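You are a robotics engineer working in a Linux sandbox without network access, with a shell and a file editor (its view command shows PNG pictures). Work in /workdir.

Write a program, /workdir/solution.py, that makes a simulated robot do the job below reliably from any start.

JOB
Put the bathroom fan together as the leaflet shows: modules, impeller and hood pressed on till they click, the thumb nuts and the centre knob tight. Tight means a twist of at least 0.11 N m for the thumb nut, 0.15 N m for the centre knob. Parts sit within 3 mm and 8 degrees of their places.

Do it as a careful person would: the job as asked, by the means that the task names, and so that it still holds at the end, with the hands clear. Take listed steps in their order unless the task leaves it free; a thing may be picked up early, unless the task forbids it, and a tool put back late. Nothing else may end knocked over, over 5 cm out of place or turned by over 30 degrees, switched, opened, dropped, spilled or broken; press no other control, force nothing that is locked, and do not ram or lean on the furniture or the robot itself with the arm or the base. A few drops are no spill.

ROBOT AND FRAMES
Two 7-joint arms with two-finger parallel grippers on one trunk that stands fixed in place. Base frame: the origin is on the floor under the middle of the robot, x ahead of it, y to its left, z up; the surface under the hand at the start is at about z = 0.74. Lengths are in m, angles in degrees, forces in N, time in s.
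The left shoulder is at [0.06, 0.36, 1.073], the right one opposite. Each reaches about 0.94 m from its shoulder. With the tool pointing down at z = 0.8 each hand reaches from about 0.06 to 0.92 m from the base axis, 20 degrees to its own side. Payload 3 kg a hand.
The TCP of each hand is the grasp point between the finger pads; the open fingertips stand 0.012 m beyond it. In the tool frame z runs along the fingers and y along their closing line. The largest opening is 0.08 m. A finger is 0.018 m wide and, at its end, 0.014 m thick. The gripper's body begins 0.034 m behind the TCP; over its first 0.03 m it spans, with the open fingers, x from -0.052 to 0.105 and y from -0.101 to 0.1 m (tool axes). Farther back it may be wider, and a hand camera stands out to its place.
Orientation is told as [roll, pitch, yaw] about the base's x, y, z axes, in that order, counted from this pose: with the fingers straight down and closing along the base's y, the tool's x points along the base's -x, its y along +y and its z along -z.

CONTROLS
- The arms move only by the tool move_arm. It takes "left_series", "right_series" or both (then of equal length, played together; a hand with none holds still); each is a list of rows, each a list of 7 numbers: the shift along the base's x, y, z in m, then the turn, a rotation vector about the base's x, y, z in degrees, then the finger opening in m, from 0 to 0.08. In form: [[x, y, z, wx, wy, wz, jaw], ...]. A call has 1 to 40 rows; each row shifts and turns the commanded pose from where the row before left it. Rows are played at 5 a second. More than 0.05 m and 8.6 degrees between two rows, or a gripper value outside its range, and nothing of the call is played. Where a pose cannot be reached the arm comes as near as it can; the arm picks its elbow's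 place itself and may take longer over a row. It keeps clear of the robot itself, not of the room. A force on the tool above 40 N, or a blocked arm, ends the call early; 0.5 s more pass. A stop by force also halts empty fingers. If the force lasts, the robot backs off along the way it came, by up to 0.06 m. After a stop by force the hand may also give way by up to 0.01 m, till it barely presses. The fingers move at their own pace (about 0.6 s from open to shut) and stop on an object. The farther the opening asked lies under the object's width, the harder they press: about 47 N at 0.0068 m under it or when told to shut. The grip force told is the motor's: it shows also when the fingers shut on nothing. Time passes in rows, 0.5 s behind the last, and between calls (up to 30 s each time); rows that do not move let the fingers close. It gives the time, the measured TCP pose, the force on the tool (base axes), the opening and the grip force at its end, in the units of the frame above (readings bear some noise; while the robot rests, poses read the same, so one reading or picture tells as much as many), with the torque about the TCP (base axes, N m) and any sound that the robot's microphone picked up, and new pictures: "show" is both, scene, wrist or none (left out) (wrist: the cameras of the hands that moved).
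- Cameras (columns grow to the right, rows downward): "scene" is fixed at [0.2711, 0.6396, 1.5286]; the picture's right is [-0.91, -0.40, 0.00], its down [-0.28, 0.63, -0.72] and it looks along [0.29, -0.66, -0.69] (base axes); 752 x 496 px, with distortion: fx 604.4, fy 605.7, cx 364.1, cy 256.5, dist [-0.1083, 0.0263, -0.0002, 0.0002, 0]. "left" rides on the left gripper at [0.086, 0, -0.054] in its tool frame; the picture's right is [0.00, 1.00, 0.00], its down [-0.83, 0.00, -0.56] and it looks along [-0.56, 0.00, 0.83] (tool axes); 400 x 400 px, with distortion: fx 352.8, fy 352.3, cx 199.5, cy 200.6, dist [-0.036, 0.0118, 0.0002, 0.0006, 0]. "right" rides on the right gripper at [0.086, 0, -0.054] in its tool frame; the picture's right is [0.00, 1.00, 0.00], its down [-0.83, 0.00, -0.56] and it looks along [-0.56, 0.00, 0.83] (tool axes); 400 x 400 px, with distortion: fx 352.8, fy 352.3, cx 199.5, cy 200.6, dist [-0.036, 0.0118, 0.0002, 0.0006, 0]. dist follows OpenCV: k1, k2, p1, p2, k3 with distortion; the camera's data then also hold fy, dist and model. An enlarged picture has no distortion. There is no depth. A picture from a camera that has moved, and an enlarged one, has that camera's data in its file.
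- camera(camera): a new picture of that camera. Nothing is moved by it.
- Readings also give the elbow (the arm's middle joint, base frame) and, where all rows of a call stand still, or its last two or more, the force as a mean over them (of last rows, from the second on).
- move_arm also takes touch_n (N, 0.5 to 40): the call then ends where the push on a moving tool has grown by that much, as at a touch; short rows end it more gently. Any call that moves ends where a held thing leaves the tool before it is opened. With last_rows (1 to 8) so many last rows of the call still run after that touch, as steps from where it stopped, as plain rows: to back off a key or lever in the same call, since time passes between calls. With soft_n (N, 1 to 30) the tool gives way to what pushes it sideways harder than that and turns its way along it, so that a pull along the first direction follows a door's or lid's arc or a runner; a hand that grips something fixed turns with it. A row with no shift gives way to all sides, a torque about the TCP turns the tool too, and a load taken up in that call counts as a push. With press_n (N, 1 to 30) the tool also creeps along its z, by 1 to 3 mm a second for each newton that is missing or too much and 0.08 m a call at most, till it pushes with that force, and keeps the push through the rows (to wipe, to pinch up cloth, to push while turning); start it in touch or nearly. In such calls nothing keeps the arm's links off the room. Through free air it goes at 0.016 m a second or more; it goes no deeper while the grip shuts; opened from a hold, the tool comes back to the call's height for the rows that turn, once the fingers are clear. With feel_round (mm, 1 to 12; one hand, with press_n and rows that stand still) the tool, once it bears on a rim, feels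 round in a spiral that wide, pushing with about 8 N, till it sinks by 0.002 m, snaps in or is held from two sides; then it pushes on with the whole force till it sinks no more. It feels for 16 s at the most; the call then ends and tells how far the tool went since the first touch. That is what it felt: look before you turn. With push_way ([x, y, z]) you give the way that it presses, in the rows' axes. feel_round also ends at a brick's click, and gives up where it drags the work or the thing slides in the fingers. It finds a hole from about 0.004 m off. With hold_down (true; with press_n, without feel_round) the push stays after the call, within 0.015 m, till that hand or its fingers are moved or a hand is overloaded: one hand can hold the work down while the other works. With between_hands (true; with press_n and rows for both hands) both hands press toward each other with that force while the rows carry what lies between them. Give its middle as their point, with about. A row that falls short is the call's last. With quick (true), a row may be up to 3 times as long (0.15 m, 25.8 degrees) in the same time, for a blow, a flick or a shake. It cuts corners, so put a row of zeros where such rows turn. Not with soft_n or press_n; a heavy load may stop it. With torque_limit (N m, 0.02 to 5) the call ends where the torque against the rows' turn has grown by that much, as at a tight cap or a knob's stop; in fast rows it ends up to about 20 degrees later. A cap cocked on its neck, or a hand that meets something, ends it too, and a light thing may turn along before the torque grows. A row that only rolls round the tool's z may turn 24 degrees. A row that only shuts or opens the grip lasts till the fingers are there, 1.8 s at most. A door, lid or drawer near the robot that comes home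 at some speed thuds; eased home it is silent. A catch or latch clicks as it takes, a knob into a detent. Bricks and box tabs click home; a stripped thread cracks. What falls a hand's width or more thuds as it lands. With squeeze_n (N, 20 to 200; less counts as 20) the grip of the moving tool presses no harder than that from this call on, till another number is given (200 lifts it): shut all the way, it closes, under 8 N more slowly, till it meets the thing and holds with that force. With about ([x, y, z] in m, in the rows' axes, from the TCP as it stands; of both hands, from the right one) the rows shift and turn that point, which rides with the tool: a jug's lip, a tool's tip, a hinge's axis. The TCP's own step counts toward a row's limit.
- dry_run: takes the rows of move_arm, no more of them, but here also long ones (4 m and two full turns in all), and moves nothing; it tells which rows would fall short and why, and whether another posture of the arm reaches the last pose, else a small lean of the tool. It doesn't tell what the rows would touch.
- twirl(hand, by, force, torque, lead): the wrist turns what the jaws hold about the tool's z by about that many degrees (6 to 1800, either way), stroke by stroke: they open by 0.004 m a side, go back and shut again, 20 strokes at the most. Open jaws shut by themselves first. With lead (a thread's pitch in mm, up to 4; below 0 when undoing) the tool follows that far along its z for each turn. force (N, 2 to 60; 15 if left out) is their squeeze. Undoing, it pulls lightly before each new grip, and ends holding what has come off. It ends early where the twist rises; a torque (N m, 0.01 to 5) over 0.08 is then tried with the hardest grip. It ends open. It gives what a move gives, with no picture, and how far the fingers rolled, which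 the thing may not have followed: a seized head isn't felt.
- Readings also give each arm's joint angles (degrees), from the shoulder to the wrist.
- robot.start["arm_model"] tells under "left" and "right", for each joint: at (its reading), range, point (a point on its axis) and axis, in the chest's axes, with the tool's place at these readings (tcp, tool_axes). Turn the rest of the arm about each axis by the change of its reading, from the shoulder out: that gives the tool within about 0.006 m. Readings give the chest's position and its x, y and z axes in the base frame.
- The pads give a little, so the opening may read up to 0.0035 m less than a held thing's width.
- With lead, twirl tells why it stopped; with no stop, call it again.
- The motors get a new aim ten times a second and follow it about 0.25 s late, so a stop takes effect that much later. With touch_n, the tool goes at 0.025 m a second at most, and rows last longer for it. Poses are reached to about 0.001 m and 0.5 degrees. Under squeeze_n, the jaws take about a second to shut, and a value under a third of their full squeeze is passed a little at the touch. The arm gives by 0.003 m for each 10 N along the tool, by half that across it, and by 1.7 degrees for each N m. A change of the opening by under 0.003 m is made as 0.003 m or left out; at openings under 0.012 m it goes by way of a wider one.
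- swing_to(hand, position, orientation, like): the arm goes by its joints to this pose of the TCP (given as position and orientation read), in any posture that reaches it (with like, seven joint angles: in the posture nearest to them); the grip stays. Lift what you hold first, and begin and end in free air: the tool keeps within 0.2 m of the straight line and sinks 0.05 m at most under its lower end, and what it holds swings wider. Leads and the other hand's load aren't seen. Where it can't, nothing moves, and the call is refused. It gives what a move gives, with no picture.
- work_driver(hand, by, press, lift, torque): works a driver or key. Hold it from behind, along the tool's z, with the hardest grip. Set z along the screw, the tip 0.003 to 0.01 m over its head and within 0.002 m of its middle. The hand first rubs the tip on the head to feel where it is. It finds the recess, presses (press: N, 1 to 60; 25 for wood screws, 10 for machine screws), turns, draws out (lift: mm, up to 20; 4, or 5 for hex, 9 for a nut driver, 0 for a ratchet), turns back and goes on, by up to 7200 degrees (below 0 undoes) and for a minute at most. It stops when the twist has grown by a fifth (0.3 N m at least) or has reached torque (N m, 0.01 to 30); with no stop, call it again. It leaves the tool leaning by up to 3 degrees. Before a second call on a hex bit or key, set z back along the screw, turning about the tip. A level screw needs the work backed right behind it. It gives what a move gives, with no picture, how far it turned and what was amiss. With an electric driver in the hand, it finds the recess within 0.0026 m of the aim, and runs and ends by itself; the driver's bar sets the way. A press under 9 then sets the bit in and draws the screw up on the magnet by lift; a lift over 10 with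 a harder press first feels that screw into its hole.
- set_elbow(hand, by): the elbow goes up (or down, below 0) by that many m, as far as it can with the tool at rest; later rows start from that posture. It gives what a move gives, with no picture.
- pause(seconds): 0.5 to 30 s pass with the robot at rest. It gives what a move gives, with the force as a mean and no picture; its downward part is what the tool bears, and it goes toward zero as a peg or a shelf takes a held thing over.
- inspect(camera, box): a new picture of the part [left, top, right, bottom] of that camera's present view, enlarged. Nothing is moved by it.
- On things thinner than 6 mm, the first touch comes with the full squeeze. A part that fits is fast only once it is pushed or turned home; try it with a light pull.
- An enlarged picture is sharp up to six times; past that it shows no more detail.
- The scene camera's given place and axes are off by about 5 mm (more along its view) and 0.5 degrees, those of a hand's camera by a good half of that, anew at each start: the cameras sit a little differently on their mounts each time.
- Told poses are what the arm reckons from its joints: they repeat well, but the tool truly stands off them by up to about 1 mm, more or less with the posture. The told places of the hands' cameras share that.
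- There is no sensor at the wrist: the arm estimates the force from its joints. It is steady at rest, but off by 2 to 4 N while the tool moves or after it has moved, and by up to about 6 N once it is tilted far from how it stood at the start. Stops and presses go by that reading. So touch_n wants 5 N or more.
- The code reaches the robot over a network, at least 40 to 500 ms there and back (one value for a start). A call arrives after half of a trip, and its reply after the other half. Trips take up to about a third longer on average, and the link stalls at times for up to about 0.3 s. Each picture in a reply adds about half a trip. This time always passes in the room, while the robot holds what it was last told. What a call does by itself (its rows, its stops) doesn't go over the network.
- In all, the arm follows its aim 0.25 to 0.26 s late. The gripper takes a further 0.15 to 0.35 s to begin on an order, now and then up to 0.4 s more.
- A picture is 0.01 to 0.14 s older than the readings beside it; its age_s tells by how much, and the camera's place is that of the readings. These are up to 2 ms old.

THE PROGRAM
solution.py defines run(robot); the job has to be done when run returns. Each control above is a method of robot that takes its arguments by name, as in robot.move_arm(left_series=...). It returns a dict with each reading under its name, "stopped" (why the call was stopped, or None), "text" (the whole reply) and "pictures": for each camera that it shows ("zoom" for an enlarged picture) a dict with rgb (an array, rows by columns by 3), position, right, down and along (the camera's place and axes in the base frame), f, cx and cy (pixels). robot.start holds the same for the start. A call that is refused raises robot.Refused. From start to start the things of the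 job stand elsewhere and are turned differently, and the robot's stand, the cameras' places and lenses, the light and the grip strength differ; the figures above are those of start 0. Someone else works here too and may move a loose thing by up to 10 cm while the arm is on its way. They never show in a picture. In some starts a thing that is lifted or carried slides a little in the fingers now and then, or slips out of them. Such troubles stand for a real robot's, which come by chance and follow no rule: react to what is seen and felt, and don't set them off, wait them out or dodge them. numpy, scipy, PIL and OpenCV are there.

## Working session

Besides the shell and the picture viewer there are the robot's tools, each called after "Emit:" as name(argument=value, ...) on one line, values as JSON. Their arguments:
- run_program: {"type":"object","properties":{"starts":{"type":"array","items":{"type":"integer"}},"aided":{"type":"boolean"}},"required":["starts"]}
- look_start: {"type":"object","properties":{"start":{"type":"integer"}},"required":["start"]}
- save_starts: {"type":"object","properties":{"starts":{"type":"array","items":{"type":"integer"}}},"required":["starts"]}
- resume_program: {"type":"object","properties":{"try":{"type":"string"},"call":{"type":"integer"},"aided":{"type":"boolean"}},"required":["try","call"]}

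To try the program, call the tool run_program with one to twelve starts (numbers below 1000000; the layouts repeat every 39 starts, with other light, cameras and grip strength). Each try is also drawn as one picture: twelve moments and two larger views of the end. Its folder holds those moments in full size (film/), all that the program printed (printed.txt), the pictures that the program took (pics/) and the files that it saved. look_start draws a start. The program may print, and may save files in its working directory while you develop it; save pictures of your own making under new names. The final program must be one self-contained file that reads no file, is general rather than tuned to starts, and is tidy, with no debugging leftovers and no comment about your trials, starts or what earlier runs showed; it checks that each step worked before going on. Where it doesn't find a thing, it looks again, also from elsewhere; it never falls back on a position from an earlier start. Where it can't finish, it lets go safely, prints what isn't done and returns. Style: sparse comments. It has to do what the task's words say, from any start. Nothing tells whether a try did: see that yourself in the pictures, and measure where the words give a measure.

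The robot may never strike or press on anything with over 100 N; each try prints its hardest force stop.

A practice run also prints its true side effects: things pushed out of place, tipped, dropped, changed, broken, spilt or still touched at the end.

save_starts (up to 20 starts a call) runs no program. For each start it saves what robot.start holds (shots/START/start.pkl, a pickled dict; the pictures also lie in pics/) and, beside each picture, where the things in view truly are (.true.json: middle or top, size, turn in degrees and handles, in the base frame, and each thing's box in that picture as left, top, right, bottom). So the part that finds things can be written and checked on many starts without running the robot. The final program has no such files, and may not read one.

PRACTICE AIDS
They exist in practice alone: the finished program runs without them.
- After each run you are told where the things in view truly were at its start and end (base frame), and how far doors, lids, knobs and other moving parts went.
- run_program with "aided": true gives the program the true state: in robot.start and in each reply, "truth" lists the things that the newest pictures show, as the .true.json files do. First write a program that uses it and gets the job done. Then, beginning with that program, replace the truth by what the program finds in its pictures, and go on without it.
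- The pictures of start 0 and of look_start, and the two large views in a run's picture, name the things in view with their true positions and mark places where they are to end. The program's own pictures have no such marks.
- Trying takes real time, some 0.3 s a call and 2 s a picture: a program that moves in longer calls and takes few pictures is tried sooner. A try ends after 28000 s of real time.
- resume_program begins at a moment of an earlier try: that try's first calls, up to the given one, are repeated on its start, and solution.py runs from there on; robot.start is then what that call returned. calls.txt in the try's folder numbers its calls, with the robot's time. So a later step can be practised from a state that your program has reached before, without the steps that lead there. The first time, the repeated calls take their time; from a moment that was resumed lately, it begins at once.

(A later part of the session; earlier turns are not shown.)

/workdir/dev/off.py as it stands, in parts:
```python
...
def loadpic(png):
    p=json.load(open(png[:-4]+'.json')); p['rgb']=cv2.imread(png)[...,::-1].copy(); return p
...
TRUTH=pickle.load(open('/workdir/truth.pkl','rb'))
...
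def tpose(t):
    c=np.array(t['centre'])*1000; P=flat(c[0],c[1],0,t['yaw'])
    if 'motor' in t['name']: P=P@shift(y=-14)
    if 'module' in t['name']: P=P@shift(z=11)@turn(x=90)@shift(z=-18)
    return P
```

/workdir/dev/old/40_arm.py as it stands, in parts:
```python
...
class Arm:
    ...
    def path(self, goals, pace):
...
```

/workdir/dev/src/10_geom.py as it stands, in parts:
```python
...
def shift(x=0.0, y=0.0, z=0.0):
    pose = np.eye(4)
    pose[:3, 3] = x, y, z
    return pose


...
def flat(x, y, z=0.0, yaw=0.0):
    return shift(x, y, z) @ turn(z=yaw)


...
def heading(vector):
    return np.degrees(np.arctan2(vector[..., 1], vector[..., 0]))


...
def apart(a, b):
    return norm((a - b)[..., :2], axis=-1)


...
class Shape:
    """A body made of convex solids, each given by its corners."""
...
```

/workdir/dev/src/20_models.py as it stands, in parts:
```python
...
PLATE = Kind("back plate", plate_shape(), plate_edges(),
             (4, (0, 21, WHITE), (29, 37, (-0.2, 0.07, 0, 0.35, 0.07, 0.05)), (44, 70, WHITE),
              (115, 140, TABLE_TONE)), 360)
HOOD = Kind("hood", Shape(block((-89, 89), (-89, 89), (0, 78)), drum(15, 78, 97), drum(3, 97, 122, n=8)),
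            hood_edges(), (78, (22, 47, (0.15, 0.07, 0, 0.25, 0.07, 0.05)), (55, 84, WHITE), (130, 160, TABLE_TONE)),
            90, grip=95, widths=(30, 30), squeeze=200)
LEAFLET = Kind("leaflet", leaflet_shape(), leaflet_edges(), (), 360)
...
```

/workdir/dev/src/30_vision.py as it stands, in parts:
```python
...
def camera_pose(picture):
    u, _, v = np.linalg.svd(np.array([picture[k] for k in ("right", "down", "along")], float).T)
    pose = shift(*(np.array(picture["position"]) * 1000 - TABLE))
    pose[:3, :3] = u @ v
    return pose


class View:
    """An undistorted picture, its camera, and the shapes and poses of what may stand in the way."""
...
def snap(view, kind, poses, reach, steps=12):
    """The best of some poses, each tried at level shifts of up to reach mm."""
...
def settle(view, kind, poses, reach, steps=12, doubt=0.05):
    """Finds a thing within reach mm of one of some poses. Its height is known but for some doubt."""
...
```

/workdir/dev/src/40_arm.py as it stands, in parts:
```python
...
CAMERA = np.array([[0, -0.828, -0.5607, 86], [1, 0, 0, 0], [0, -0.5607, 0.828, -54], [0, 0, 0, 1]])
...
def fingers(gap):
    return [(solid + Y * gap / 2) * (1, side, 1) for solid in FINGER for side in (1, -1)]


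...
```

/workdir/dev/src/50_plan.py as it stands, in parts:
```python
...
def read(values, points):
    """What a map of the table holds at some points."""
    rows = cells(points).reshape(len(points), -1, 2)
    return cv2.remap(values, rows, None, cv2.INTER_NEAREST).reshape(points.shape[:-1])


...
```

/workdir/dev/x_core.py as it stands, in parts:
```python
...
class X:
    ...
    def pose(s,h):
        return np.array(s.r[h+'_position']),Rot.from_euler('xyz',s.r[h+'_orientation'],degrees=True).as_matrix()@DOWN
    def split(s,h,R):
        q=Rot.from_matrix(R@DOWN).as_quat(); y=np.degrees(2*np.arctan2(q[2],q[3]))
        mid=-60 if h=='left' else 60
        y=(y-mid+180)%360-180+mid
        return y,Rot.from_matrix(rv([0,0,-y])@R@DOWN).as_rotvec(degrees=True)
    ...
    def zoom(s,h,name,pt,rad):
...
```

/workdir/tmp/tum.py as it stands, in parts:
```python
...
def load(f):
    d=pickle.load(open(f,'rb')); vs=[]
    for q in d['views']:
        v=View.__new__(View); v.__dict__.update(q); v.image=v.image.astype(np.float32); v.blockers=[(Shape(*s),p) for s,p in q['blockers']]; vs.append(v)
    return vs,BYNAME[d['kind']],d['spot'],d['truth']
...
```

```bash
cd /workdir; grep -n "" runs/057_start1037/log.txt | awk '{n=substr($3,2)+0; if(n>=100&&n<=215) print}' | cut -c1-190 | head -120; cat runs/057_start1037/printed.txt
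```

```text
69: 136.9 #100    press z 23.3 part 10.1 F[-0.4  0.5 10.7] gap 14.4 False
70: 139.8 #104     see back plate 1.00/206 [541.3  43.6   0. ] y-91 l0 err[0.3 0.6 0.5] tilt0
71: 139.8 #104    locate True J[ 25  33   6 111  -7  37 -10]
72: 139.8 #105   sits rubber bush 0.98/52 [596.2  43.5  10.1] y15 l0 err[0.2 0.5 0.1] tilt0
73: 139.8 #105   sits True
74: 139.8 #105  install ======== rubber bush
75: 139.8 #105   take_hold rubber bush l[678.3  37.4  13.5] y-70 t0 cost 0
76: 143.1 #107    see rubber bush 0.95/56 [676.7  38.3   0. ] y0 l0 err[-0.3  0.3  0. ] tilt0
77: 147.9 #109   take_hold True hold [-0.4 -0.  13.1] gap 12.2 J[ 20  52   9  88 -12  40 -36]
78: 147.9 #109   insert l[514.2  91.8  23.1] y-71 t0
79: 150.9 #111     see back plate 0.97/198 [541.1  44.1   0. ] y-91 l0 err[0.1 1.1 0.5] tilt0
80: 150.9 #111    locate True J[ 17  24  12 131 -12  26 -32]
81: 150.9 #112    see_load rubber bush 0.88/34 [514.9  92.4  56.9] y-0 l2 err[-0.   0.2 -0.1] tilt2
82: 150.9 #112    see_load True ERR bush prior[-0.6 -0.7  0. ] raw[-0.6 -0.7 -6. ] used[-0.2 -0.4  0.3] hold [-0.8  0.3 12.9] gap 12.2
83: 154.8 #114    feel True off[ 0.5 -0.3] z 49.2 part 36.3 F[-0.1  1.   1. ] gap 12.2
84: 156.4 #116     see back plate 0.98/197 [541.1  43.8   0. ] y-91 l0 err[0.1 0.8 0.5] tilt0
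85: 156.4 #116    locate True J[ 17  24  12 131 -12  26 -32]
86: 156.4 #117    see_load rubber bush 0.88/34 [514.2  92.4  57.3] y-0 l2 err[0.2 0.2 0.3] tilt2
87: 156.4 #117    see_load True ERR bush prior[-0.3 -0.2  0.6] raw[-0.4 -0.2 -5.4] used[-0.3 -0.1  0.7] hold [-0.9  0.3 12.8] gap 12.2
88: 162.7 #119    feel True off[-0.1  0.5] z 23.2 part 10.4 F[2.  0.9 0.6] gap 14.4
89: 165.1 #122    press z 23.1 part 10.3 F[-0.4  0.2  9.9] gap 14.4 False
90: 168.0 #126     see back plate 0.94/261 [541.   44.3   0.1] y-91 l0 err[0.  0.3 0.6] tilt0
91: 168.0 #126    locate True J[ 16  22  14 132 -11  27 -32]
92: 168.0 #127   sits rubber bush 0.96/53 [514.3  92.9  10. ] y-1 l0 err[ 0.3  0.9 -0. ] tilt0
93: 168.0 #127   sits True
94: 168.0 #127  install ======== rubber bush
95: 168.0 #127   take_hold rubber bush l[595.  189.4  13.5] y-50 t0 cost 1
96: 170.9 #129    see rubber bush 1.00/56 [594.1 189.9   0. ] y0 l0 err[0.1 0.9 0. ] tilt0
97: 175.6 #131   take_hold True hold [-0. -0. 14.] gap 12.9 J[ 11  35   6 122  -9  23 -26]
98: 175.6 #131   insert l[513.1  -3.1  24. ] y-80 t0
99: 177.8 #132      > ['stopped in row 8 (left hand): the held thing left the tool; the commanded pose is now the measured one']
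100: 177.8 #132    !! insert the left hand was stopped: stopped in row 8 (left hand): the held thing left the tool; the commanded pose is now the measured one
101: 177.8 #132   !! install the left hand was stopped: stopped in row 8 (left hand): the held thing left the tool; the commanded pose is now the measured one
102: 177.8 #132  recover RECOVER
103: 180.0 #134   seek rubber bush
104: 182.5 #135    rummage rubber bush
105: 182.5 #137     tumble 1 rubber bush [513.1  -3.1  23. ] 0.39/56 [514.3   9.8  10.8] y-17 l53 err[ -0.8 -86.   -1.2] tilt0 0s
106: 182.5 #138     tumble 1 rubber bush [426. 158.   5.] 0.61/56 [414.5 168.6  15.2] y4 l77 err[-99.1  71.7   1.3] tilt0 1s
107: 182.5 #139     tumble 1 rubber bush [428. 144.   5.] 0.58/50 [429.6 148.7   8.7] y-84 l73 err[-89.1  56.2  -4.8] tilt0 0s
108: 182.5 #140     tumble 1 rubber bush [564. 186.   5.] 0.56/16 [550.  182.7   1.3] y2 l72 err[-13.8  64.9  -6.1] tilt0 0s
109: 182.5 #141     tumble 1 rubber bush [468. 144.   5.] 0.43/56 [462.7 148.1   6.9] y1 l67 err[-51.4  51.5  -6.2] tilt0 1s
110: 182.5 #142     tumble 1 rubber bush [554. 210.   5.] 0.41/29 [548.5 211.4   4. ] y1 l80 err[-15.4  93.5  -4.1] tilt0 0s
111: 182.5 #143     tumble 1 rubber bush [536. 216.   5.] 0.26/47 [546.4 213.1  10.3] y-1 l86 err[-17.7  95.1   1.6] tilt0 1s
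112: 182.5 #144     tumble 1 rubber bush [518. 208.   5.] 0.25/40 [527.4 203.    9.8] y-85 l92 err[-41.6  89.5   0.6] tilt0 0s
113: 182.5 #145     tumble 1 rubber bush [564. 112.   9.] 0.85/52 [562.6 117.4  10.4] y24 l109 err[ 0.5  0.1 -0.2] tilt0 0s
114: 182.5 #146     tumble 1 rubber bush [500. 144.   5.] 0.73/52 [493.3 132.8   7.9] y2 l64 err[-20.8  36.3  -4.9] tilt0 1s
115: 182.5 #147     tumble 1 rubber bush [514. 142.   5.] 0.58/50 [515.1 132.5   8. ] y-5 l66 err[ 1.  36.  -4.9] tilt0 0s
116: 182.5 #148     tumble 1 rubber bush [548.  16.   9.] 0.62/56 [547.8  19.    4.5] y4 l46 err[-46.3 -27.5  -7. ] tilt0 1s
117: 182.5 #149     tumble 1 rubber bush [546.  78.   9.] 0.55/56 [531.4  82.1   5.3] y16 l49 err[ 18.3 -13.5  -6.4] tilt0 1s
118: 182.5 #150     tumble 1 rubber bush [518.  20.   9.] 0.70/56 [531.6  20.1   5.3] y-17 l46 err[-64.4 -26.4  -6.3] tilt0 1s
119: 182.5 #151     tumble 1 rubber bush [572.  34.   9.] 0.73/56 [560.1  31.9   9.7] y46 l54 err[-32.1 -14.1  -2.3] tilt0 0s
120: 182.5 #152     tumble 1 rubber bush [570.  58.   9.] 0.52/56 [563.1  71.3   3.6] y35 l52 err[-29.9  24.9  -8.3] tilt0 0s
121: 182.5 #153     tumble 1 rubber bush [508.  46.   9.] 0.52/54 [507.5  57.1   3.3] y-0 l52 err[ -6.6 -38.9  -8.7] tilt0 0s
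122: 182.5 #154     tumble 1 rubber bush [600.  90.  19.] 0.85/54 [591.4  97.1  18.5] y90 l67 err[ 32.  -16.   11.4] tilt0 0s
123: 204.5 #160      tumble 3 rubber bush [596.   97.   20.4] 0.42/110 [593.3  93.7  15.4] y86 l83 err[ 34.3 -19.6   7.1] tilt0 3s
124: 204.5 #160     examine None
125: 219.8 #166      tumble 3 rubber bush [564.5 113.1   8.8] 0.96/158 [564.6 113.7   3.9] y27 l1 err[ 0.6  0.6 -0.1] tilt0 3s
126: 219.8 #166     examine [564.6 113.7   3.9] y-55 l1
127: 219.8 #166  install ======== rubber bush
128: 219.8 #166   ferry rubber bush [564.6 113.7   3.9] y-55 l1
129: 219.8 #166    take_hold rubber bush r[565.9 110.1  26.6] y110 t40 cost 130
130: 234.7 #169     see rubber bush 1.00/56 [563.6 114.9   3.9] y-55 l1 err[-0.5  1.9 -0.1] tilt0
131: 239.5 #171       > ['stopped in row 1 (right hand): the held thing left the tool; the commanded pose is now the measured one']
132: 239.5 #171     !! take_hold the fingers did not close on the rubber bush
133: 239.5 #171    !! ferry the fingers did not close on the rubber bush
134: 239.5 #171   !! install the fingers did not close on the rubber bush
135: 239.5 #171  recover RECOVER
136: 242.3 #174    see back plate 1.00/234 [539.4  49.6  -0. ] y-90 l0 err[0.4 2.6 0.5] tilt0
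137: 242.3 #174   locate True J[ 42  59  15  66 -46  86 -41]
138: 242.3 #174  install ======== rubber bush
139: 242.3 #174   ferry rubber bush [560.8 120.6   3.9] y-54 l1
140: 242.3 #174    take_hold rubber bush l[563.  114.4  27.1] y-70 t20 cost 550
141: 254.3 #177     see rubber bush 0.81/32 [562.9 121.8   3.9] y-54 l1 err[-0.2  0.8 -0.1] tilt0
142: 259.0 #179     !! take_hold the fingers did not close on the rubber bush
143: 259.0 #179    !! ferry the fingers did not close on the rubber bush
144: 259.0 #179   !! install the fingers did not close on the rubber bush
145: 259.0 #179  recover RECOVER
146: 261.2 #182    see back plate 0.24/229 [535.   55.4  -0. ] y-83 l0 err[-4.  -5.6  0.5] tilt0
147: 264.5 #184    see back plate 1.00/331 [539.5  61.4   0. ] y-88 l0 err[0.5 0.4 0.5] tilt0
148: 264.5 #184   locate False J[ 11  -6  12 135   2  51 -53]
149: 264.5 #184  install ======== rubber bush
150: 264.5 #184   ferry rubber bush [561.1 134.2   3.9] y-53 l1
151: 264.5 #184    take_hold rubber bush l[561.1 134.2  17.4] y0 t0 cost 8
152: 269.9 #186     see rubber bush 1.00/56 [561.4 137.    3.9] y-53 l1 err[ 1.3  1.  -0.1] tilt0
153: 278.6 #188    take_hold True hold [-0.4  0.1 13.8] gap 15.5 J[ 20  33   4 125  -5  22  27]
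154: 278.6 #188    put_down l[649.9 230.2  13.8] y-52 t1
155: 282.2 #190     see_load rubber bush 0.50/46 [651.5 227.9  16.8] y-105 l0 err[ 1.5 -0.1 -1.2] tilt7
156: 282.2 #190     see_load True ERR bush prior[-1.   1.1 -0.1] raw[-1.3  1.1 -6.3] used[-1.5  1.3  0.2] hold [-0.6 -0.1 13.7] gap 15.5
157: 283.6 #191     feel True off[0.  0.4] z 30.8 part 17.1 F[0.4 1.7 1.9] gap 15.5
158: 286.8 #195    see rubber bush 0.27/56 [650.8 220.    0. ] y-105 l0 err[  4.8  -6.  -18. ] tilt13
159: 286.8 #195    seek rubber bush
160: 289.6 #196     rummage rubber bush
161: 289.6 #198      tumble 1 rubber bush [513.6  12.9  23. ] 0.00/0 [513.6  12.9  18. ] y0 l0 err[ -94.4 -142.1    1. ] tilt13 0s
162: 289.6 #199      tumble 1 rubber bush [728. 110.   5.] 0.77/39 [721.5 113.1   5.1] y-11 l45 err[113.4 -45.4 -13.4] tilt13 0s
163: 289.6 #200      tumble 1 rubber bush [844. 294.   5.] 0.45/56 [842.3 298.    3.3] y6 l72 err[196.6  67.3 -18.1] tilt13 1s
164: 289.6 #201      tumble 1 rubber bush [824. 292.   5.] 0.43/56 [823.7 296.8   3.4] y4 l71 err[178.   66.1 -18. ] tilt13 1s
165: 289.6 #202      tumble 1 rubber bush [530. 318.   5.] 0.83/23 [515.8 323.2  13.9] y52 l78 err[-74.4  73.2 -25.1] tilt13 0s
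166: 289.6 #203      tumble 1 rubber bush [616. 308.   5.] 0.62/40 [603.  314.2   2.8] y127 l82 err[ 12.9  70.2 -36.5] tilt13 1s
167: 289.6 #204      tumble 1 rubber bush [634.  394.   19.5] 0.45/56 [629.6 392.3  19.1] y44 l78 err[ 39.  141.8 -19.9] tilt13 1s
168: 289.6 #205      tumble 1 rubber bush [658.  374.   19.5] 0.43/56 [655.8 367.9  19.9] y173 l81 err[ 62.4 125.8 -19.2] tilt13 0s
169: 289.6 #206      tumble 1 rubber bush [606.  392.   19.5] 0.43/56 [605.8 382.6  15.3] y94 l70 err[ 16.5 136.  -23. ] tilt13 0s
170: 289.6 #207      tumble 1 rubber bush [628.  320.   19.5] 0.45/56 [626.3 333.1  18.8] y69 l67 err[ 36.6  84.5 -19.3] tilt13 0s
171: 289.6 #208      tumble 1 rubber bush [624. 296.   5.] 0.45/56 [621.7 281.3   5.6] y128 l83 err[ 31.6  37.3 -33.8] tilt13 0s
172: 289.6 #209      tumble 1 rubber bush [656. 216.   5.] 0.53/60 [651.8 221.6   7.9] y39 l102 err[  8.8  -8.3 -16.2] tilt13 1s
173: 289.6 #210      tumble 1 rubber bush [604. 236.   5.] 0.50/60 [606.8 232.7   6.3] y-73 l69 err[  8.4 -15.9 -31.9] tilt13 0s
174: 289.6 #211      tumble 1 rubber bush [608. 214.   5.] 0.55/60 [604.7 209.2   8.3] y15 l56 err[-40.3 -20.8 -11.9] tilt13 0s
175: 289.6 #212      tumble 1 rubber bush [668. 202.   5.] 0.42/60 [660.9 212.9   0.3] y-125 l73 err[ 11.  -10.3 -21.3] tilt13 0s
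176: 289.6 #213      tumble 1 rubber bush [564.  74.   9.] 0.54/37 [556.9  86.8   4.9] y-36 l55 err[-53.6 -71.5 -14.2] tilt13 1s
177: 289.6 #214      tumble 1 rubber bush [526. 224.   5.] 0.43/58 [533.7 221.6   7.8] y-24 l78 err[-62.4 -29.8 -31.2] tilt13 0s
178: 289.6 #215      tumble 1 rubber bush [564.  94.   9.] 0.39/56 [555.3  95.6  10.3] y-31 l66 err[-55.1 -63.3  -9.7] tilt13 0s
the left hand was stopped: stopped in row 8 (left hand): the held thing left the tool; the commanded pose is now the measured one
the fingers did not close on the rubber bush
the fingers did not close on the rubber bush
cannot find the rubber bush
the left hand was stopped: out of reach
giving up
not done: rubber bush, motor, thumb nut, thumb nut, thumb nut, humidity module, timer module, capacitor, impeller, hood, filter mat, front disc, centre knob
```

```bash
cd /workdir; grep -E "leaflet|!!|scan" runs/057_start1043/log.txt | cut -c1-170 | head -60; cat runs/057_start1043/printed.txt
```

```text
   6.8 #2  scan r[660.7 -59.4 430.3] y-0 t14
   6.8 #5   find_leaflet leaflet 0.29/38 [951.3 -70.1  -6.1] y-5 l0 
  13.4 #6  scan r[ 519.2 -320.5  429.8] y0 t14
  17.1 #8  scan r[ 430.2 -150.1  429.3] y0 t14
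  22.3 #10  scan r[ 689.8 -450.3  429.5] y0 t14
  30.0 #13  scan l[519.7 320.  430.4] y0 t14
  33.6 #15  scan l[430.2 150.2 431.1] y0 t14
  37.6 #17  scan l[659.7  60.  429.3] y-0 t14
  37.6 #18   find_leaflet leaflet 0.38/39 [998.1 -76.5  -1.2] y14 l0 
  42.8 #19  scan l[690.4 450.8 429.7] y-0 t14
  46.6 #21  scan l[519.7 320.3 380.1] y-45 t14
  50.2 #23  scan l[430.5 150.  379.7] y-45 t14
  54.2 #25  scan l[660.1  60.  380. ] y-45 t14
  54.2 #26   find_leaflet leaflet 0.43/23 [981.9  23.3   0.7] y-14 l0 
  59.3 #27  scan l[689.3 451.1 380. ] y-45 t14
  68.2 #30  scan r[660.2 -59.7 379.1] y-45 t14
  68.2 #31   find_leaflet leaflet 0.24/49 [ 739.8 -142.8    4.3] y-11 l0 
  72.7 #32  scan r[ 520.7 -320.5  378.6] y-45 t14
  76.4 #34  scan r[ 429.8 -150.5  379.2] y-45 t14
  81.7 #36  scan r[ 689.9 -450.7  380. ] y-45 t14
  86.8 #38  scan r[660.2 -59.6 379.8] y45 t14
  86.8 #39   find_leaflet leaflet 0.37/30 [998.8 -62.8  -0.9] y15 l0 
  91.2 #40  scan r[ 520.6 -320.9  379.8] y45 t14
  94.8 #42  scan r[ 430.5 -149.5  380.3] y45 t14
 100.1 #44  scan r[ 690.  -450.1  380.1] y45 t14
 107.2 #47  scan l[519.7 320.2 379.9] y45 t14
 110.8 #49  scan l[430.1 150.1 379.9] y45 t14
 114.8 #51  scan l[660.6  60.6 379.3] y45 t14
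 114.8 #52   find_leaflet leaflet 0.36/14 [ 902.8 -161.4    2.5] y-23 l0 
 119.9 #53  scan l[689.7 449.6 379.8] y45 t14
 131.6 #58  scan r[660.1 -59.1 429.6] y0 t14
 131.6 #61   find_leaflet leaflet 0.31/35 [954.  -72.3   3.9] y-0 l0 
 138.3 #62  scan r[ 520.2 -320.2  429.4] y0 t14
 141.9 #64  scan r[ 429.6 -149.9  429.5] y0 t14
 147.2 #66  scan r[ 689.9 -449.7  429.4] y0 t14
 155.0 #69  scan l[520.3 319.5 429.5] y-0 t14
 158.6 #71  scan l[429.6 150.7 429.5] y0 t14
 162.7 #73  scan l[660.5  59.9 429.5] y0 t14
 162.7 #74   find_leaflet leaflet 0.67/36 [1026.   -65.5   -0.4] y4 l0 
 211.3 #92  scan r[659.8 -59.8 429.5] y0 t14
 222.3 #103  scan r[ 520.  -319.3  429.9] y0 t14
 229.1 #110  scan r[ 429.3 -149.6  429.8] y0 t14
 237.1 #116  scan r[ 690.6 -449.6  429.5] y0 t14
 247.4 #123  scan l[520.7 320.3 429.7] y-0 t14
 449.9 #244    !! insert the rubber bush does not go on
 449.9 #244   !! install the rubber bush does not go on
 510.7 #282    !! insert the left hand was stopped: stopped in row 10 (left hand): the held thing left the tool; the commanded pose is now the measured one
 510.7 #282   !! install the left hand was stopped: stopped in row 10 (left hand): the held thing left the tool; the commanded pose is now the measured one
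1687.7 #619     !! put_down the left hand was stopped: stopped in row 15 (left hand): the held thing left the tool; the commanded pose is now the measured one
1687.7 #619    !! ferry the left hand was stopped: stopped in row 15 (left hand): the held thing left the tool; the commanded pose is now the measured one
1687.7 #619   !! install the left hand was stopped: stopped in row 15 (left hand): the held thing left the tool; the commanded pose is now the measured one
cannot find the leaflet
the rubber bush does not go on
the left hand was stopped: stopped in row 10 (left hand): the held thing left the tool; the commanded pose is now the measured one
the left hand was stopped: stopped in row 15 (left hand): the held thing left the tool; the commanded pose is now the measured one
the fan is together
```

```bash
cd /workdir; ls runs/057_start1037/x_01[6-9]* runs/057_start1043/x_00*leaflet* | head -60; cat mont.py
```

```text
runs/057_start1037/x_0160_tumble3_bush.jpg
runs/057_start1037/x_0166_tumble3_bush.jpg
runs/057_start1037/x_0169_see_bush.jpg
runs/057_start1037/x_0174_see_plate.jpg
runs/057_start1037/x_0177_see_bush.jpg
runs/057_start1037/x_0182_see_plate.jpg
runs/057_start1037/x_0184_see_plate.jpg
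runs/057_start1037/x_0186_see_bush.jpg
runs/057_start1037/x_0190_see_load_bush.jpg
runs/057_start1037/x_0195_see_bush.jpg
runs/057_start1037/x_0198_tumble1_bush.jpg
runs/057_start1037/x_0199_tumble1_bush.jpg
runs/057_start1043/x_0005_find_leaflet_leaflet.jpg
runs/057_start1043/x_0018_find_leaflet_leaflet.jpg
runs/057_start1043/x_0026_find_leaflet_leaflet.jpg
runs/057_start1043/x_0031_find_leaflet_leaflet.jpg
runs/057_start1043/x_0039_find_leaflet_leaflet.jpg
runs/057_start1043/x_0052_find_leaflet_leaflet.jpg
runs/057_start1043/x_0061_find_leaflet_leaflet.jpg
runs/057_start1043/x_0074_find_leaflet_leaflet.jpg
import sys
from PIL import Image, ImageDraw
def mont(files,out,cols=2,scale=1.0,label=True):
    ims=[Image.open(f).convert('RGB') for f in files]
    ims=[i.resize((int(i.width*scale),int(i.height*scale)),Image.LANCZOS) if scale!=1 else i for i in ims]
    w=max(i.width for i in ims);h=max(i.height for i in ims)
    rows=(len(ims)+cols-1)//cols
    M=Image.new('RGB',(w*cols,h*rows))
    for k,i in enumerate(ims):
        if label: ImageDraw.Draw(i).text((2,2),'/'.join(files[k].split('/')[-3:]),fill=(255,0,0))
        M.paste(i,((k%cols)*w,(k//cols)*h))
    M.save(out)
if __name__=='__main__':
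    mont(sys.argv[4:],sys.argv[1],int(sys.argv[2]),float(sys.argv[3]))
```

```bash
cd /workdir; python3 mont.py tmp/m.png 4 1 runs/057_start1037/x_0{169,174,177,184,186,190,195}*; python3 mont.py tmp/m2.png 4 1 runs/057_start1043/x_00*leaflet*; cp runs/057_start1037/x_0166_tumble3_bush.jpg tmp/m3.jpg
```

```text
(no output)
```

View /workdir/tmp/m.png

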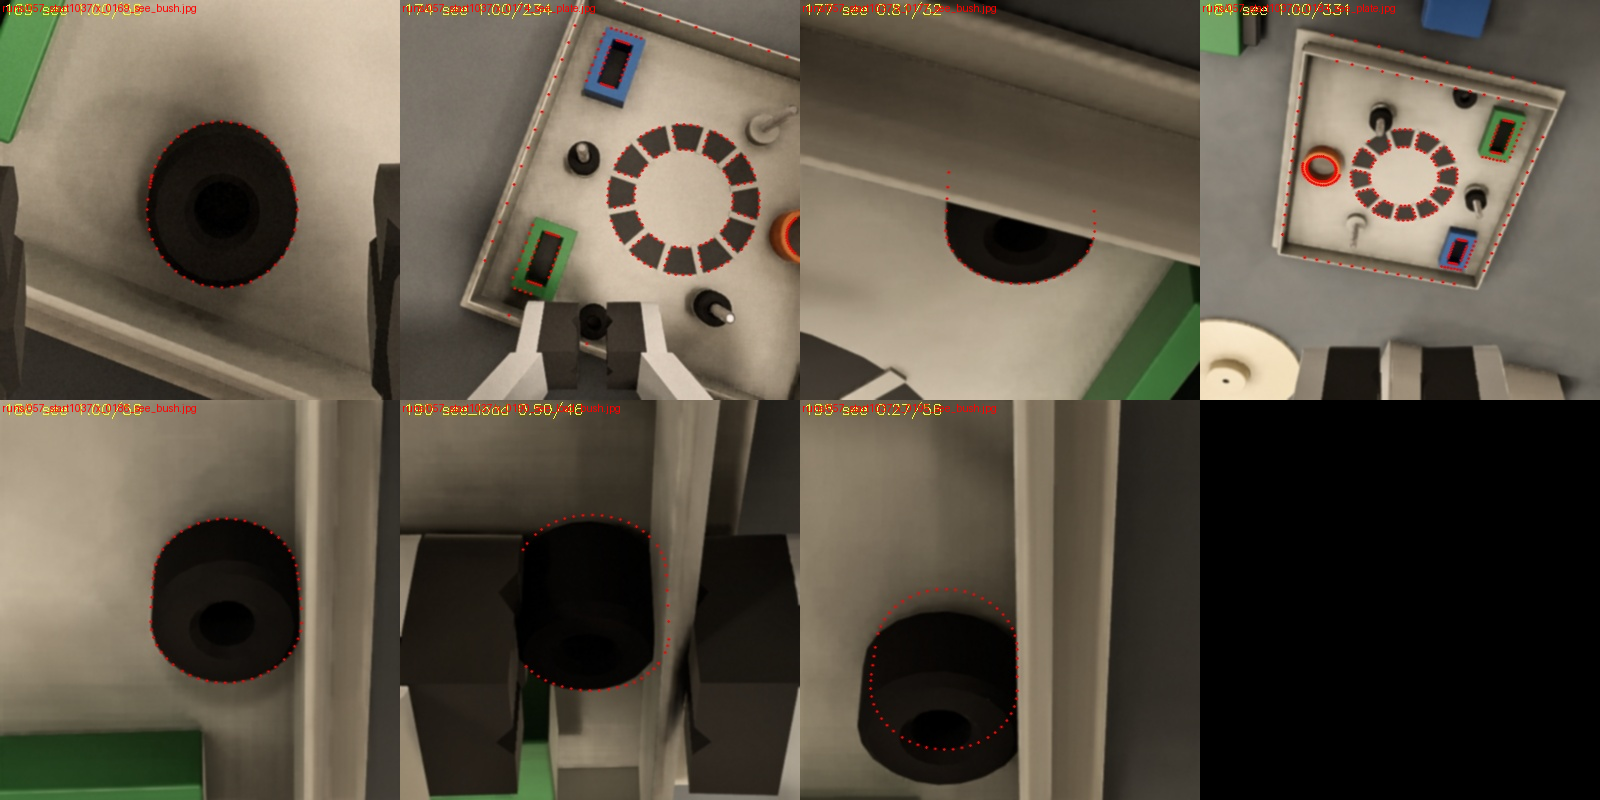

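View /workdir/tmp/m2.png

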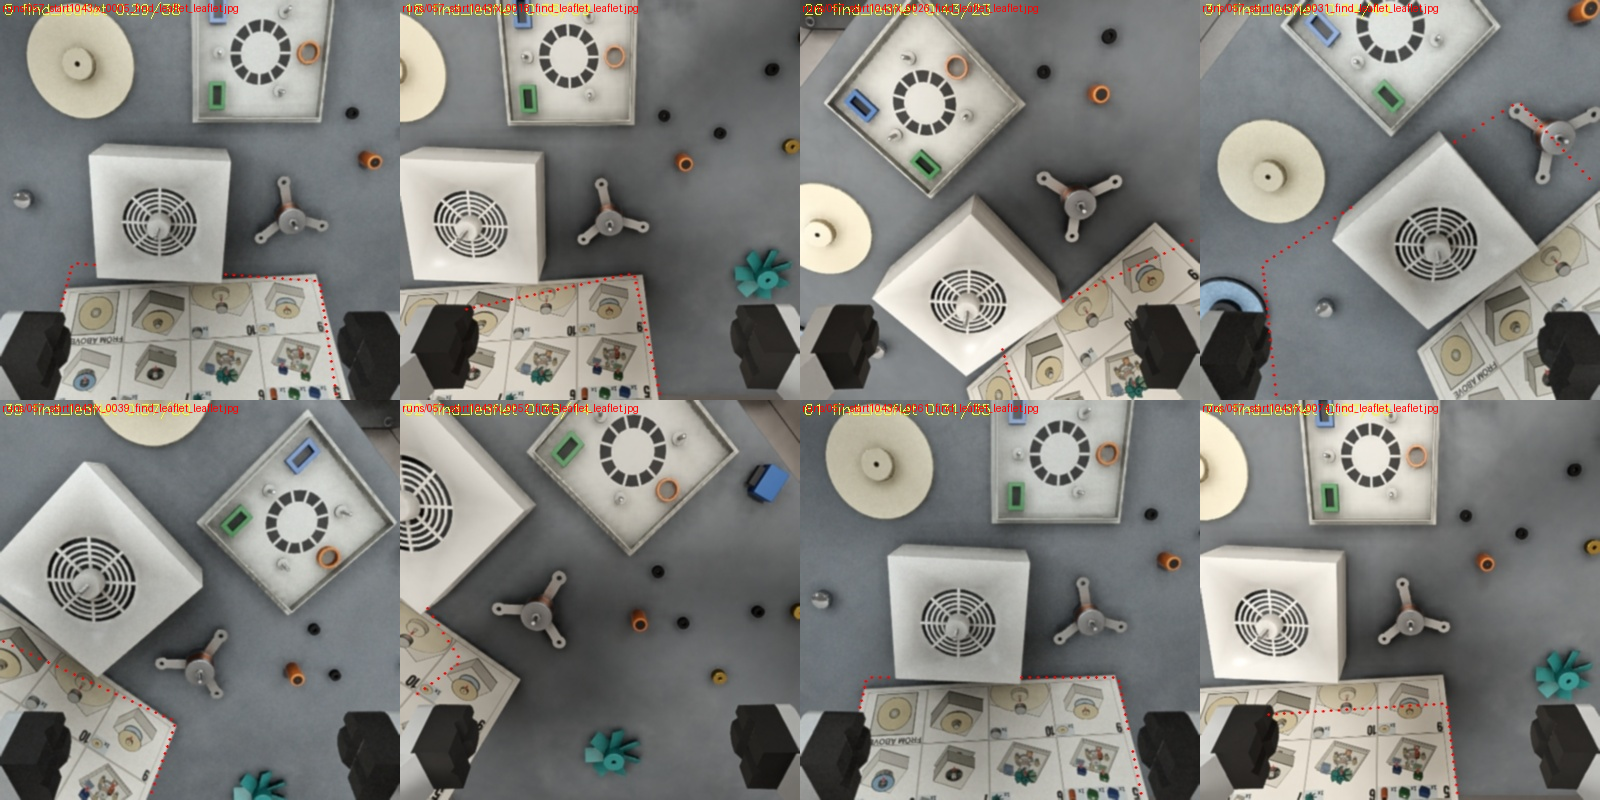

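```bash
cd /workdir; cat tmp/lf.py; cat dev/off.py; ls runs/057_start1043/pics | head -12; ls runs | sed 's/_start.*//' | uniq -c | tail -30; df -h /workdir | tail -1
```

```text
exec(open('/workdir/dev/off.py').read())
import re
C=[]
for d in sorted(glob.glob('/workdir/runs/05[34]_*')+glob.glob('/workdir/runs/047_*')+glob.glob('/workdir/runs/05[12]_*')):
    if not glob.glob(d+'/pics/*zoom.png'): continue
    f=sorted(glob.glob(d+'/pics/*zoom.png'),key=lambda f:int(os.path.basename(f).split('_')[0]))[0]
    s=int(d.split('start')[1])%39
    if s in [c[0] for c in C]: continue
    P=tpose([t for t in TRUTH[s] if 'plate' in t['name']][0]); C.append((s,f,P))
def mk(f,P):
    pic=loadpic(f); hand=camera_pose(pic)@inv(CAMERA)
    return View(pic,np.eye(4),[(PLATE.shape,P),(Shape(*fingers(80)),hand)])
def old(view,P):
    return settle(view,LEAFLET,[flat(*P[:2,3]+(290,0),0,a) for a in range(-24,25,6)],170)
def new(view,P):
    f=old(view,P)
    along=[f.pose@shift(y=y) for y in range(-200,201,10)]
    return settle(view,LEAFLET,along,12,3,8)
if __name__=='__main__':
    ims=[]
    for s,f,P in sorted(C):
        v=mk(f,P); a=old(v,P); t0=time.time(); b=new(v,P)
        print(s,f"{a.support:.2f}/{a.seen} -> {b.support:.2f}/{b.seen} moved {apart(a.pose[:3,3],b.pose[:3,3]):.0f} {(b.pose-P)[:2,3].round()} {time.time()-t0:.1f}s")
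        im=overlay(v,LEAFLET,b.pose)[200:].copy(); cv2.putText(im,f"{s} {b.support:.2f}",(3,16),0,.6,(0,255,255),2); ims.append(cv2.resize(im,None,fx=.8,fy=.8,interpolation=cv2.INTER_AREA))
    sheet(ims,5)
import sys,glob,json,pickle,os,time
import numpy as np, cv2
np.set_printoptions(suppress=True,precision=2,linewidth=200)
for f in sorted(glob.glob('/workdir/dev/src/*.py')): exec(compile(open(f).read(),f,'exec'))
BYNAME={k.name:k for k in KINDS}
def loadpic(png):
    p=json.load(open(png[:-4]+'.json')); p['rgb']=cv2.imread(png)[...,::-1].copy(); return p
def fmt(p): return f"{np.round(p[:3,3],2)} yaw {heading(p[:3,0]):.2f} lean {lean(p):.2f}"
def overlay(view,kind=None,pose=None,k=1):
    im=cv2.resize(view.image.clip(0,255).astype(np.uint8),None,fx=k,fy=k,interpolation=cv2.INTER_CUBIC)
    if kind is not None:
        for u in visible(view,kind,pose)[1]: cv2.circle(im,tuple(((u+.5)*k*16-8).astype(int)),14,(255,0,0),-1,cv2.LINE_AA,4)
    return im[...,::-1]
def sheet(ims,cols,name='/workdir/tmp/m.png'):
    ims=list(ims); ims+=[ims[0]*0]*(-len(ims)%cols); cv2.imwrite(name,np.vstack([np.hstack(ims[i:i+cols]) for i in range(0,len(ims),cols)]))
def fingers0(gap): return Shape(*[(c+Y*gap/2)*(1,s,1) for s in(1,-1) for c in (block((-11,11),(-1.5,16.5),(-7,14)),block((-12.5,12.5),(5,28),(-35,-5)))])
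def mkview(d,pose=None,gap=80):
    v=View.__new__(View); v.__dict__.update(d); v.rgb=cv2.imdecode(d['rgb'],1); v.image=cv2.GaussianBlur(v.rgb.astype(np.float32),(0,0),0.8); v.blockers=[(fingers0(gap),pose)] if pose is not None else []; return v
def survey(s):
    out=pickle.load(open(glob.glob(f'/workdir/runs/*_start{s}/survey.pkl')[-1],'rb'))
    for r in out: r['wide']=mkview(r['wide'],r['pose']); r['zooms']=[(t,mkview(z,r['pose'])) for t,z in r['zooms']]
    return out
TRUTH=pickle.load(open('/workdir/truth.pkl','rb'))
def tname(t): return t['name'].replace('fan ','')
def tpose(t):
    c=np.array(t['centre'])*1000; P=flat(c[0],c[1],0,t['yaw'])
    if 'motor' in t['name']: P=P@shift(y=-14)
    if 'module' in t['name']: P=P@shift(z=11)@turn(x=90)@shift(z=-18)
    return P
000_left.json
000_left.png
000_right.json
000_right.png
000_scene.json
000_scene.png
004_zoom.json
004_zoom.png
005_zoom.json
005_zoom.png
006_zoom.json
006_zoom.png
      1 028
      1 029
      6 030
      1 031
     12 032
      1 033
      1 034
      1 035
      1 036
     12 037
      1 038
      1 039
      4 040
      1 041
     12 042
      1 043
      1 044
      1 045
      3 046
     12 047
      1 048
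      1 049
      8 050
      6 051
      6 052
     12 053
     12 054
      1 055
      1 056
     12 057
/dev/vda        252G  9.1G   73G  12% /
```

```bash
cd /workdir; cat > tmp/lf2.py <<'E'
exec(open('/workdir/dev/off.py').read())
from multiprocessing import Pool
C=[]
for d in sorted(glob.glob('/workdir/runs/05[1-7]_*')+glob.glob('/workdir/runs/04[27]_*')+glob.glob('/workdir/runs/03[27]_*')):
    fs=sorted(glob.glob(d+'/pics/*zoom.png'),key=lambda f:int(os.path.basename(f).split('_')[0]))
    if not fs or 'start' not in d: continue
    try: s=int(d.split('start')[1])%39
    except: continue
    p=json.load(open(fs[0][:-4]+'.json'))
    if abs(p['position'][2]-1.2)>0.06 or abs(p['position'][1])>0.1: continue
    P=tpose([t for t in TRUTH[s] if 'plate' in t['name']][0]); H=tpose([t for t in TRUTH[s] if 'hood' in t['name']][0]); C.append((s,fs[0],P,H))
def mk(f,P,H):
    pic=loadpic(f); hand=camera_pose(pic)@inv(CAMERA)
    return View(pic,np.eye(4),[(PLATE.shape,P),(HOOD.shape,H),(Shape(*fingers(80)),hand)])
def cur(view,P):
    rough=settle(view,LEAFLET,[flat(*P[:2,3]+(290,0),0,a) for a in range(-24,25,6)],170).pose
    return settle(view,LEAFLET,[rough@shift(y=y) for y in range(-200,201,10)],12,3,8)
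def new(view,P):
    rough=settle(view,LEAFLET,[flat(*P[:2,3]+(290,0),0,a) for a in range(-24,25,6)],170).pose
    return settle(view,LEAFLET,[rough@flat(0,y,0,a) for y in range(-200,201,20) for a in range(-8,9,2)],24,6,8)
def new2(view,P):
    return settle(view,LEAFLET,[flat(*P[:2,3]+(290,0),0,a) for a in range(-24,25,2)],190,38,8)
def job(c):
    s,f,P,H=c; v=mk(f,P,H); out=[]
    for m in (cur,new,new2):
        t0=time.process_time(); b=m(v,P); out.append((b,time.process_time()-t0))
    return out
if __name__=='__main__':
    print([t['name'] for t in TRUTH[0]], len(C))
    C.sort(key=lambda c:c[:2]); R=Pool(6).map(job,C)
    for c,out in zip(C,R):
        ps=[b.pose for b,_ in out]
        if max(apart(p[:3,3],ps[0][:3,3]) for p in ps)>12 or min(b.support for b,_ in out)<0.7:
            print(c[0],c[1].split('/')[3],' | '.join(f"{b.support:.2f}/{b.seen} {(b.pose-c[2])[:2,3].round()} y{heading(b.pose[:3,0]):.0f}" for b,t in out))
    print([np.mean([o[k][1] for o in R]) for k in range(3)],[np.percentile([o[k][0].support for o in R],(0,5,10,50)).round(2) for k in range(3)])
E
nproc; timeout 550 python3 tmp/lf2.py
```

```text
2
['fan back plate', 'rubber bush', 'rubber bush', 'rubber bush', 'fan motor', 'capacitor', 'filter mat', 'front disc', 'thumb nut', 'thumb nut', 'thumb nut', 'impeller', 'timer module', 'humidity module', 'fan hood', 'centre knob'] 48
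5 057_start1019 0.66/64 [264.  30.] y3 | 0.63/63 [264.  30.] y3 | 0.63/63 [264.  30.] y3
7 054_start1021 1.00/33 [267.  86.] y6 | 1.00/33 [267.  86.] y6 | 0.70/43 [278.   8.] y6
16 054_start1030 0.94/49 [284. 109.] y-13 | 0.94/49 [283. 110.] y-13 | 0.63/51 [273.  54.] y-13
20 057_start1034 0.32/50 [314. -31.] y6 | 0.27/51 [313. -36.] y8 | 0.88/48 [266. -38.] y-8
22 052_start178 0.84/51 [247.  84.] y8 | 0.84/51 [247.  84.] y8 | 0.70/50 [260.  26.] y8
29 057_start1043 0.35/37 [388. -89.] y-4 | 0.83/42 [395. -93.] y4 | 0.25/44 [ 79. -28.] y22
33 053_start1047 0.65/57 [167.  28.] y3 | 0.67/57 [166.  29.] y3 | 0.65/57 [167.  28.] y3
33 054_start1047 0.67/57 [166.  29.] y3 | 0.67/57 [166.  29.] y3 | 0.65/57 [167.  28.] y3
[np.float64(0.15074617831249995), np.float64(0.45327246129166654), np.float64(0.9852283178541668)] [array([0.32, 0.65, 0.74, 0.88]), array([0.27, 0.67, 0.78, 0.87]), array([0.25, 0.64, 0.68, 0.87])]
```

```bash
cd /workdir; python3 - <<'E'
s=open('tmp/lf2.py').read()
a=s.index('def new2'); b=s.index('def job')
s=s[:a]+'''def new2(view,P):
    roughs=[snap(view,LEAFLET,[flat(*P[:2,3]+(290,0),0,a)],180,20) for a in range(-21,22,3)]
    return max((settle(view,LEAFLET,[r@shift(y=y) for y in range(-200,201,10)],12,3,8) for r in roughs),key=merit)
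'''+s[b:]
s=s.replace('Pool(6)','Pool(2)')
open('tmp/lf2.py','w').write(s)
E
timeout 550 python3 tmp/lf2.py
```

```text
['fan back plate', 'rubber bush', 'rubber bush', 'rubber bush', 'fan motor', 'capacitor', 'filter mat', 'front disc', 'thumb nut', 'thumb nut', 'thumb nut', 'impeller', 'timer module', 'humidity module', 'fan hood', 'centre knob'] 48
5 057_start1019 0.66/64 [264.  30.] y3 | 0.63/63 [264.  30.] y3 | 0.67/63 [264.  30.] y3
20 057_start1034 0.32/50 [314. -31.] y6 | 0.27/51 [313. -36.] y8 | 0.88/48 [267. -38.] y-8
29 057_start1043 0.35/37 [388. -89.] y-4 | 0.83/42 [395. -93.] y4 | 0.78/46 [403. -89.] y4
33 053_start1047 0.65/57 [167.  28.] y3 | 0.67/57 [166.  29.] y3 | 0.67/57 [174.  31.] y-0
33 054_start1047 0.67/57 [166.  29.] y3 | 0.67/57 [166.  29.] y3 | 0.67/57 [174.  31.] y-0
[np.float64(0.14178967102083312), np.float64(0.4103469340208333), np.float64(1.0177497374374995)] [array([0.32, 0.65, 0.74, 0.88]), array([0.27, 0.67, 0.78, 0.87]), array([0.67, 0.71, 0.79, 0.88])]
```

```bash
cd /workdir; cat tmp/plan.py | head -50; ls tmp/*.py; cat dev/ed.py; grep -E "!!|========|RECOVER" runs/057_start1019/log.txt | cut -c1-150 | head -60
```

```text
exec(open('/workdir/dev/off.py').read())
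from multiprocessing import Pool
V=len(sys.argv)>1
class R:
    start=pickle.load(open('/workdir/shots/0/start.pkl','rb'))
def one(s):
    log=[]; t0=time.time()
    class J(Job):
        def travel(self,g): pass
        def overlook(self,*a): pass
        def locate(self): return True
        def gather(self,k,f=0): pass
        def see(self,*a): return True
        def take_hold(self,p):
            self.use(p.arm); self.arm.load=p.thing; self.arm.hold=inv(p.grasp)@p.thing.pose; self.last=p; return True
        def d(self,p): return f"{p.thing.kind.name.split()[-1][:3] if 'mod' not in p.thing.kind.name else p.thing.kind.name[:3]}{p.arm.side[0].upper()}{lean(p.grasp@DOWN):.0f}/{p.cost:.0f}"
        def put_down(self,g): V and print(fmt(self.arm.load.pose),"->",fmt(g)); self.arm.load.pose=g; self.arm.load=None; log.append('['+self.d(self.last)+']')
        def slide(self,st):
            p=self.plan_slide(st); log.append(f'SLIDE{st[:2].astype(int)}{p.cost:.0f}'); self.move_fan(shift(*st))
        def insert(self,seat,spin):
            self.arm.load.pose=self.goal(seat)@spin; self.arm.load.mounted=True; seat.part=self.arm.load; self.arm.load=None
            if self.last.cost>25: log.append(self.d(self.last))
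        def sits(self,*a): return True
        def screw(self,s): pass
    j=J(R); j.arm=j.arms[0]
    j.things=[Thing(BYNAME[tname(t)],tpose(t)) for t in TRUTH[s] if 'leaf' not in t['name']]
    if s==13: j.things.append(Thing(MOTOR,flat(600,400)))
    P=j.plate.pose
    j.things.append(Thing(LEAFLET,flat(P[0,3]+300,P[1,3])))
    if any((read(Relief([j.things[-1]]).wide[6],t.outline)>0).any() for t in j.things[:-1]): j.things[-1].pose=shift(60)@j.things[-1].pose
    j.inland=distances(chart([np.vstack([t.corners for t in j.things])])==0)
    for seat in j.seats:
        try: j.install(seat)
        except Exception as e: log.append('FAIL '+seat.kind.name+' '+repr(e)); seat.done=True
    return f"{s} {time.time()-t0:.0f}s "+' '.join(log)
for l in Pool(os.cpu_count()).map(one,[int(a) for a in sys.argv[1:]] or range(39)): print(l)
tmp/a.py
tmp/b.py
tmp/bushes.py
tmp/cal.py
tmp/cases.py
tmp/cmp.py
tmp/cmp2.py
tmp/e.py
tmp/e1.py
tmp/e2.py
tmp/e3.py
tmp/e4.py
tmp/e5.py
tmp/ev.py
tmp/hd.py
tmp/hold.py
tmp/hold2.py
tmp/idst.py
tmp/idst2.py
tmp/inner.py
tmp/kn.py
tmp/knob.py
tmp/lay.py
tmp/lf.py
tmp/lf2.py
tmp/lib.py
tmp/maps.py
tmp/mc.py
tmp/odd.py
tmp/oval.py
tmp/p.py
tmp/p11.py
tmp/plan.py
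tmp/pre.py
tmp/prof.py
tmp/refit.py
tmp/slides.py
tmp/tries.py
tmp/tum.py
def sub(f,a,b,n=1):
    p='/workdir/dev/'+f; s=open(p).read(); assert s.count(a)>=1,(f,a); open(p,'w').write(s.replace(a,b) if n==0 else s.replace(a,b,n))
def between(f,a,b,new):
    p='/workdir/dev/'+f; s=open(p).read(); i=s.index(a); j=s.index(b,i+1) if b else len(s); open(p,'w').write(s[:i]+new+s[j:])
G,M,V,A,PL,B,J=['src/'+n+'.py' for n in '10_geom 20_models 30_vision 40_arm 50_plan 60_bench 70_job'.split()]; D='dbg.py'
 131.1 #78  install ======== rubber bush
 162.1 #95  install ======== rubber bush
 233.0 #138  install ======== rubber bush
 728.6 #408  install ======== motor
 868.9 #451  install ======== thumb nut
1141.2 #512  install ======== thumb nut
1451.6 #589  install ======== thumb nut
1728.1 #651  install ======== humidity module
1789.2 #682  install ======== timer module
1849.8 #718  install ======== capacitor
1877.0 #734  install ======== impeller
1911.3 #753  install ======== hood
1952.3 #773  install ======== filter mat
1987.5 #790  install ======== front disc
2019.4 #808  install ======== centre knob
```

```bash
cd /workdir; for r in 1031 1040; do echo == $r; grep -B8 -A3 -E "^ *[0-9.]+ #[0-9]+ +> .*out of reach" runs/057_start$r/log.txt | grep -v "tumble 1" | cut -c1-200 | head -60; done
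```

```text
== 1031
1177.1 #473     see back plate 0.98/175 [681.5 -69.6   0. ] y88 l0 err[1.5 0.4 0.5] tilt0
1177.1 #473    locate True J[ 31  39   2  98  -2  43 -58]
1177.1 #474   sits humidity module 0.83/60 [626.5 -14.2   5. ] y-92 l0 err[ 1.4 -0.1  0. ] tilt1
1177.1 #474   sits True
1177.1 #474  install ======== timer module
1177.1 #474   ferry timer module [578.2 221.7  11. ] y-106 l90
1177.1 #474    take_hold timer module l[548.1 230.5  19.5] y-16 t33 cost 107
1183.4 #476     see timer module 1.00/60 [578.1 221.8  11. ] y-106 l90 err[2.8 0.9 0. ] tilt90
1185.7 #477       > ['left hand out of reach, approached as far as the arm can: row 3 (row 3: joint 6 at its end (1 is at the shoulder); short by 0.028 ']
1187.2 #478     !! take_hold the left hand was stopped: out of reach
1187.2 #478    !! ferry the left hand was stopped: out of reach
1187.2 #478   !! install the left hand was stopped: out of reach
1187.2 #478  recover RECOVER
1189.2 #480  install ======== timer module
1189.2 #480   ferry timer module [578.1 221.8  11. ] y-106 l90
1189.2 #480    take_hold timer module l[548.  230.6  19. ] y-196 t52 cost 123
1203.2 #482     unwind J[-83.1  52.8  84.1 108.6 -55.4  74.4  18.6]
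1205.9 #483     unwind J[-33.3  14.5  18.9 112.5  -5.6  54.  -11.6] None
1212.8 #485     see timer module 0.83/84 [577.3 222.1  11. ] y-106 l90 err[ 2.   1.1 -0. ] tilt90
1214.6 #486       > ['left hand out of reach, approached as far as the arm can: row 2 (row 2: joint 5 at its end (1 is at the shoulder); short by 0.01 m']
1215.4 #487       > ['left hand out of reach, approached as far as the arm can: row 1 (row 1: joint 5 at its end (1 is at the shoulder); short by 0.009 ']
1215.4 #487     !! take_hold the left hand was stopped: out of reach
1215.4 #487    !! ferry the left hand was stopped: out of reach
1215.4 #487   !! install the left hand was stopped: out of reach
== 1040
1155.6 #403    press z 39.2 part 5.8 F[ 3.8  0.1 17.3] gap 21.3 True
1159.4 #407     see back plate 0.97/163 [596.9 -88.7   0. ] y-93 l0 err[-1.1  0.3  0.5] tilt0
1159.4 #407    locate True J[  3  34  19 107 -22  43 -52]
1159.4 #408   sits humidity module 0.98/60 [ 650.4 -144.     5.1] y87 l0 err[-1.7  0.9 -0.9] tilt1
1159.4 #408   sits True
1159.4 #408  install ======== timer module
1159.4 #408   ferry timer module [495.7 284.2  11. ] y-96 l90
1159.4 #408    take_hold timer module l[464.6 287.6  19. ] y-186 t52 cost 171
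1171.2 #410       > ['left hand out of reach, approached as far as the arm can: row 27 (row 27: joint 5 at its end (1 is at the shoulder); short by 0.01']
1177.5 #411     !! take_hold the left hand was stopped: out of reach
1177.5 #411    !! ferry the left hand was stopped: out of reach
1177.5 #411   !! install the left hand was stopped: out of reach
```

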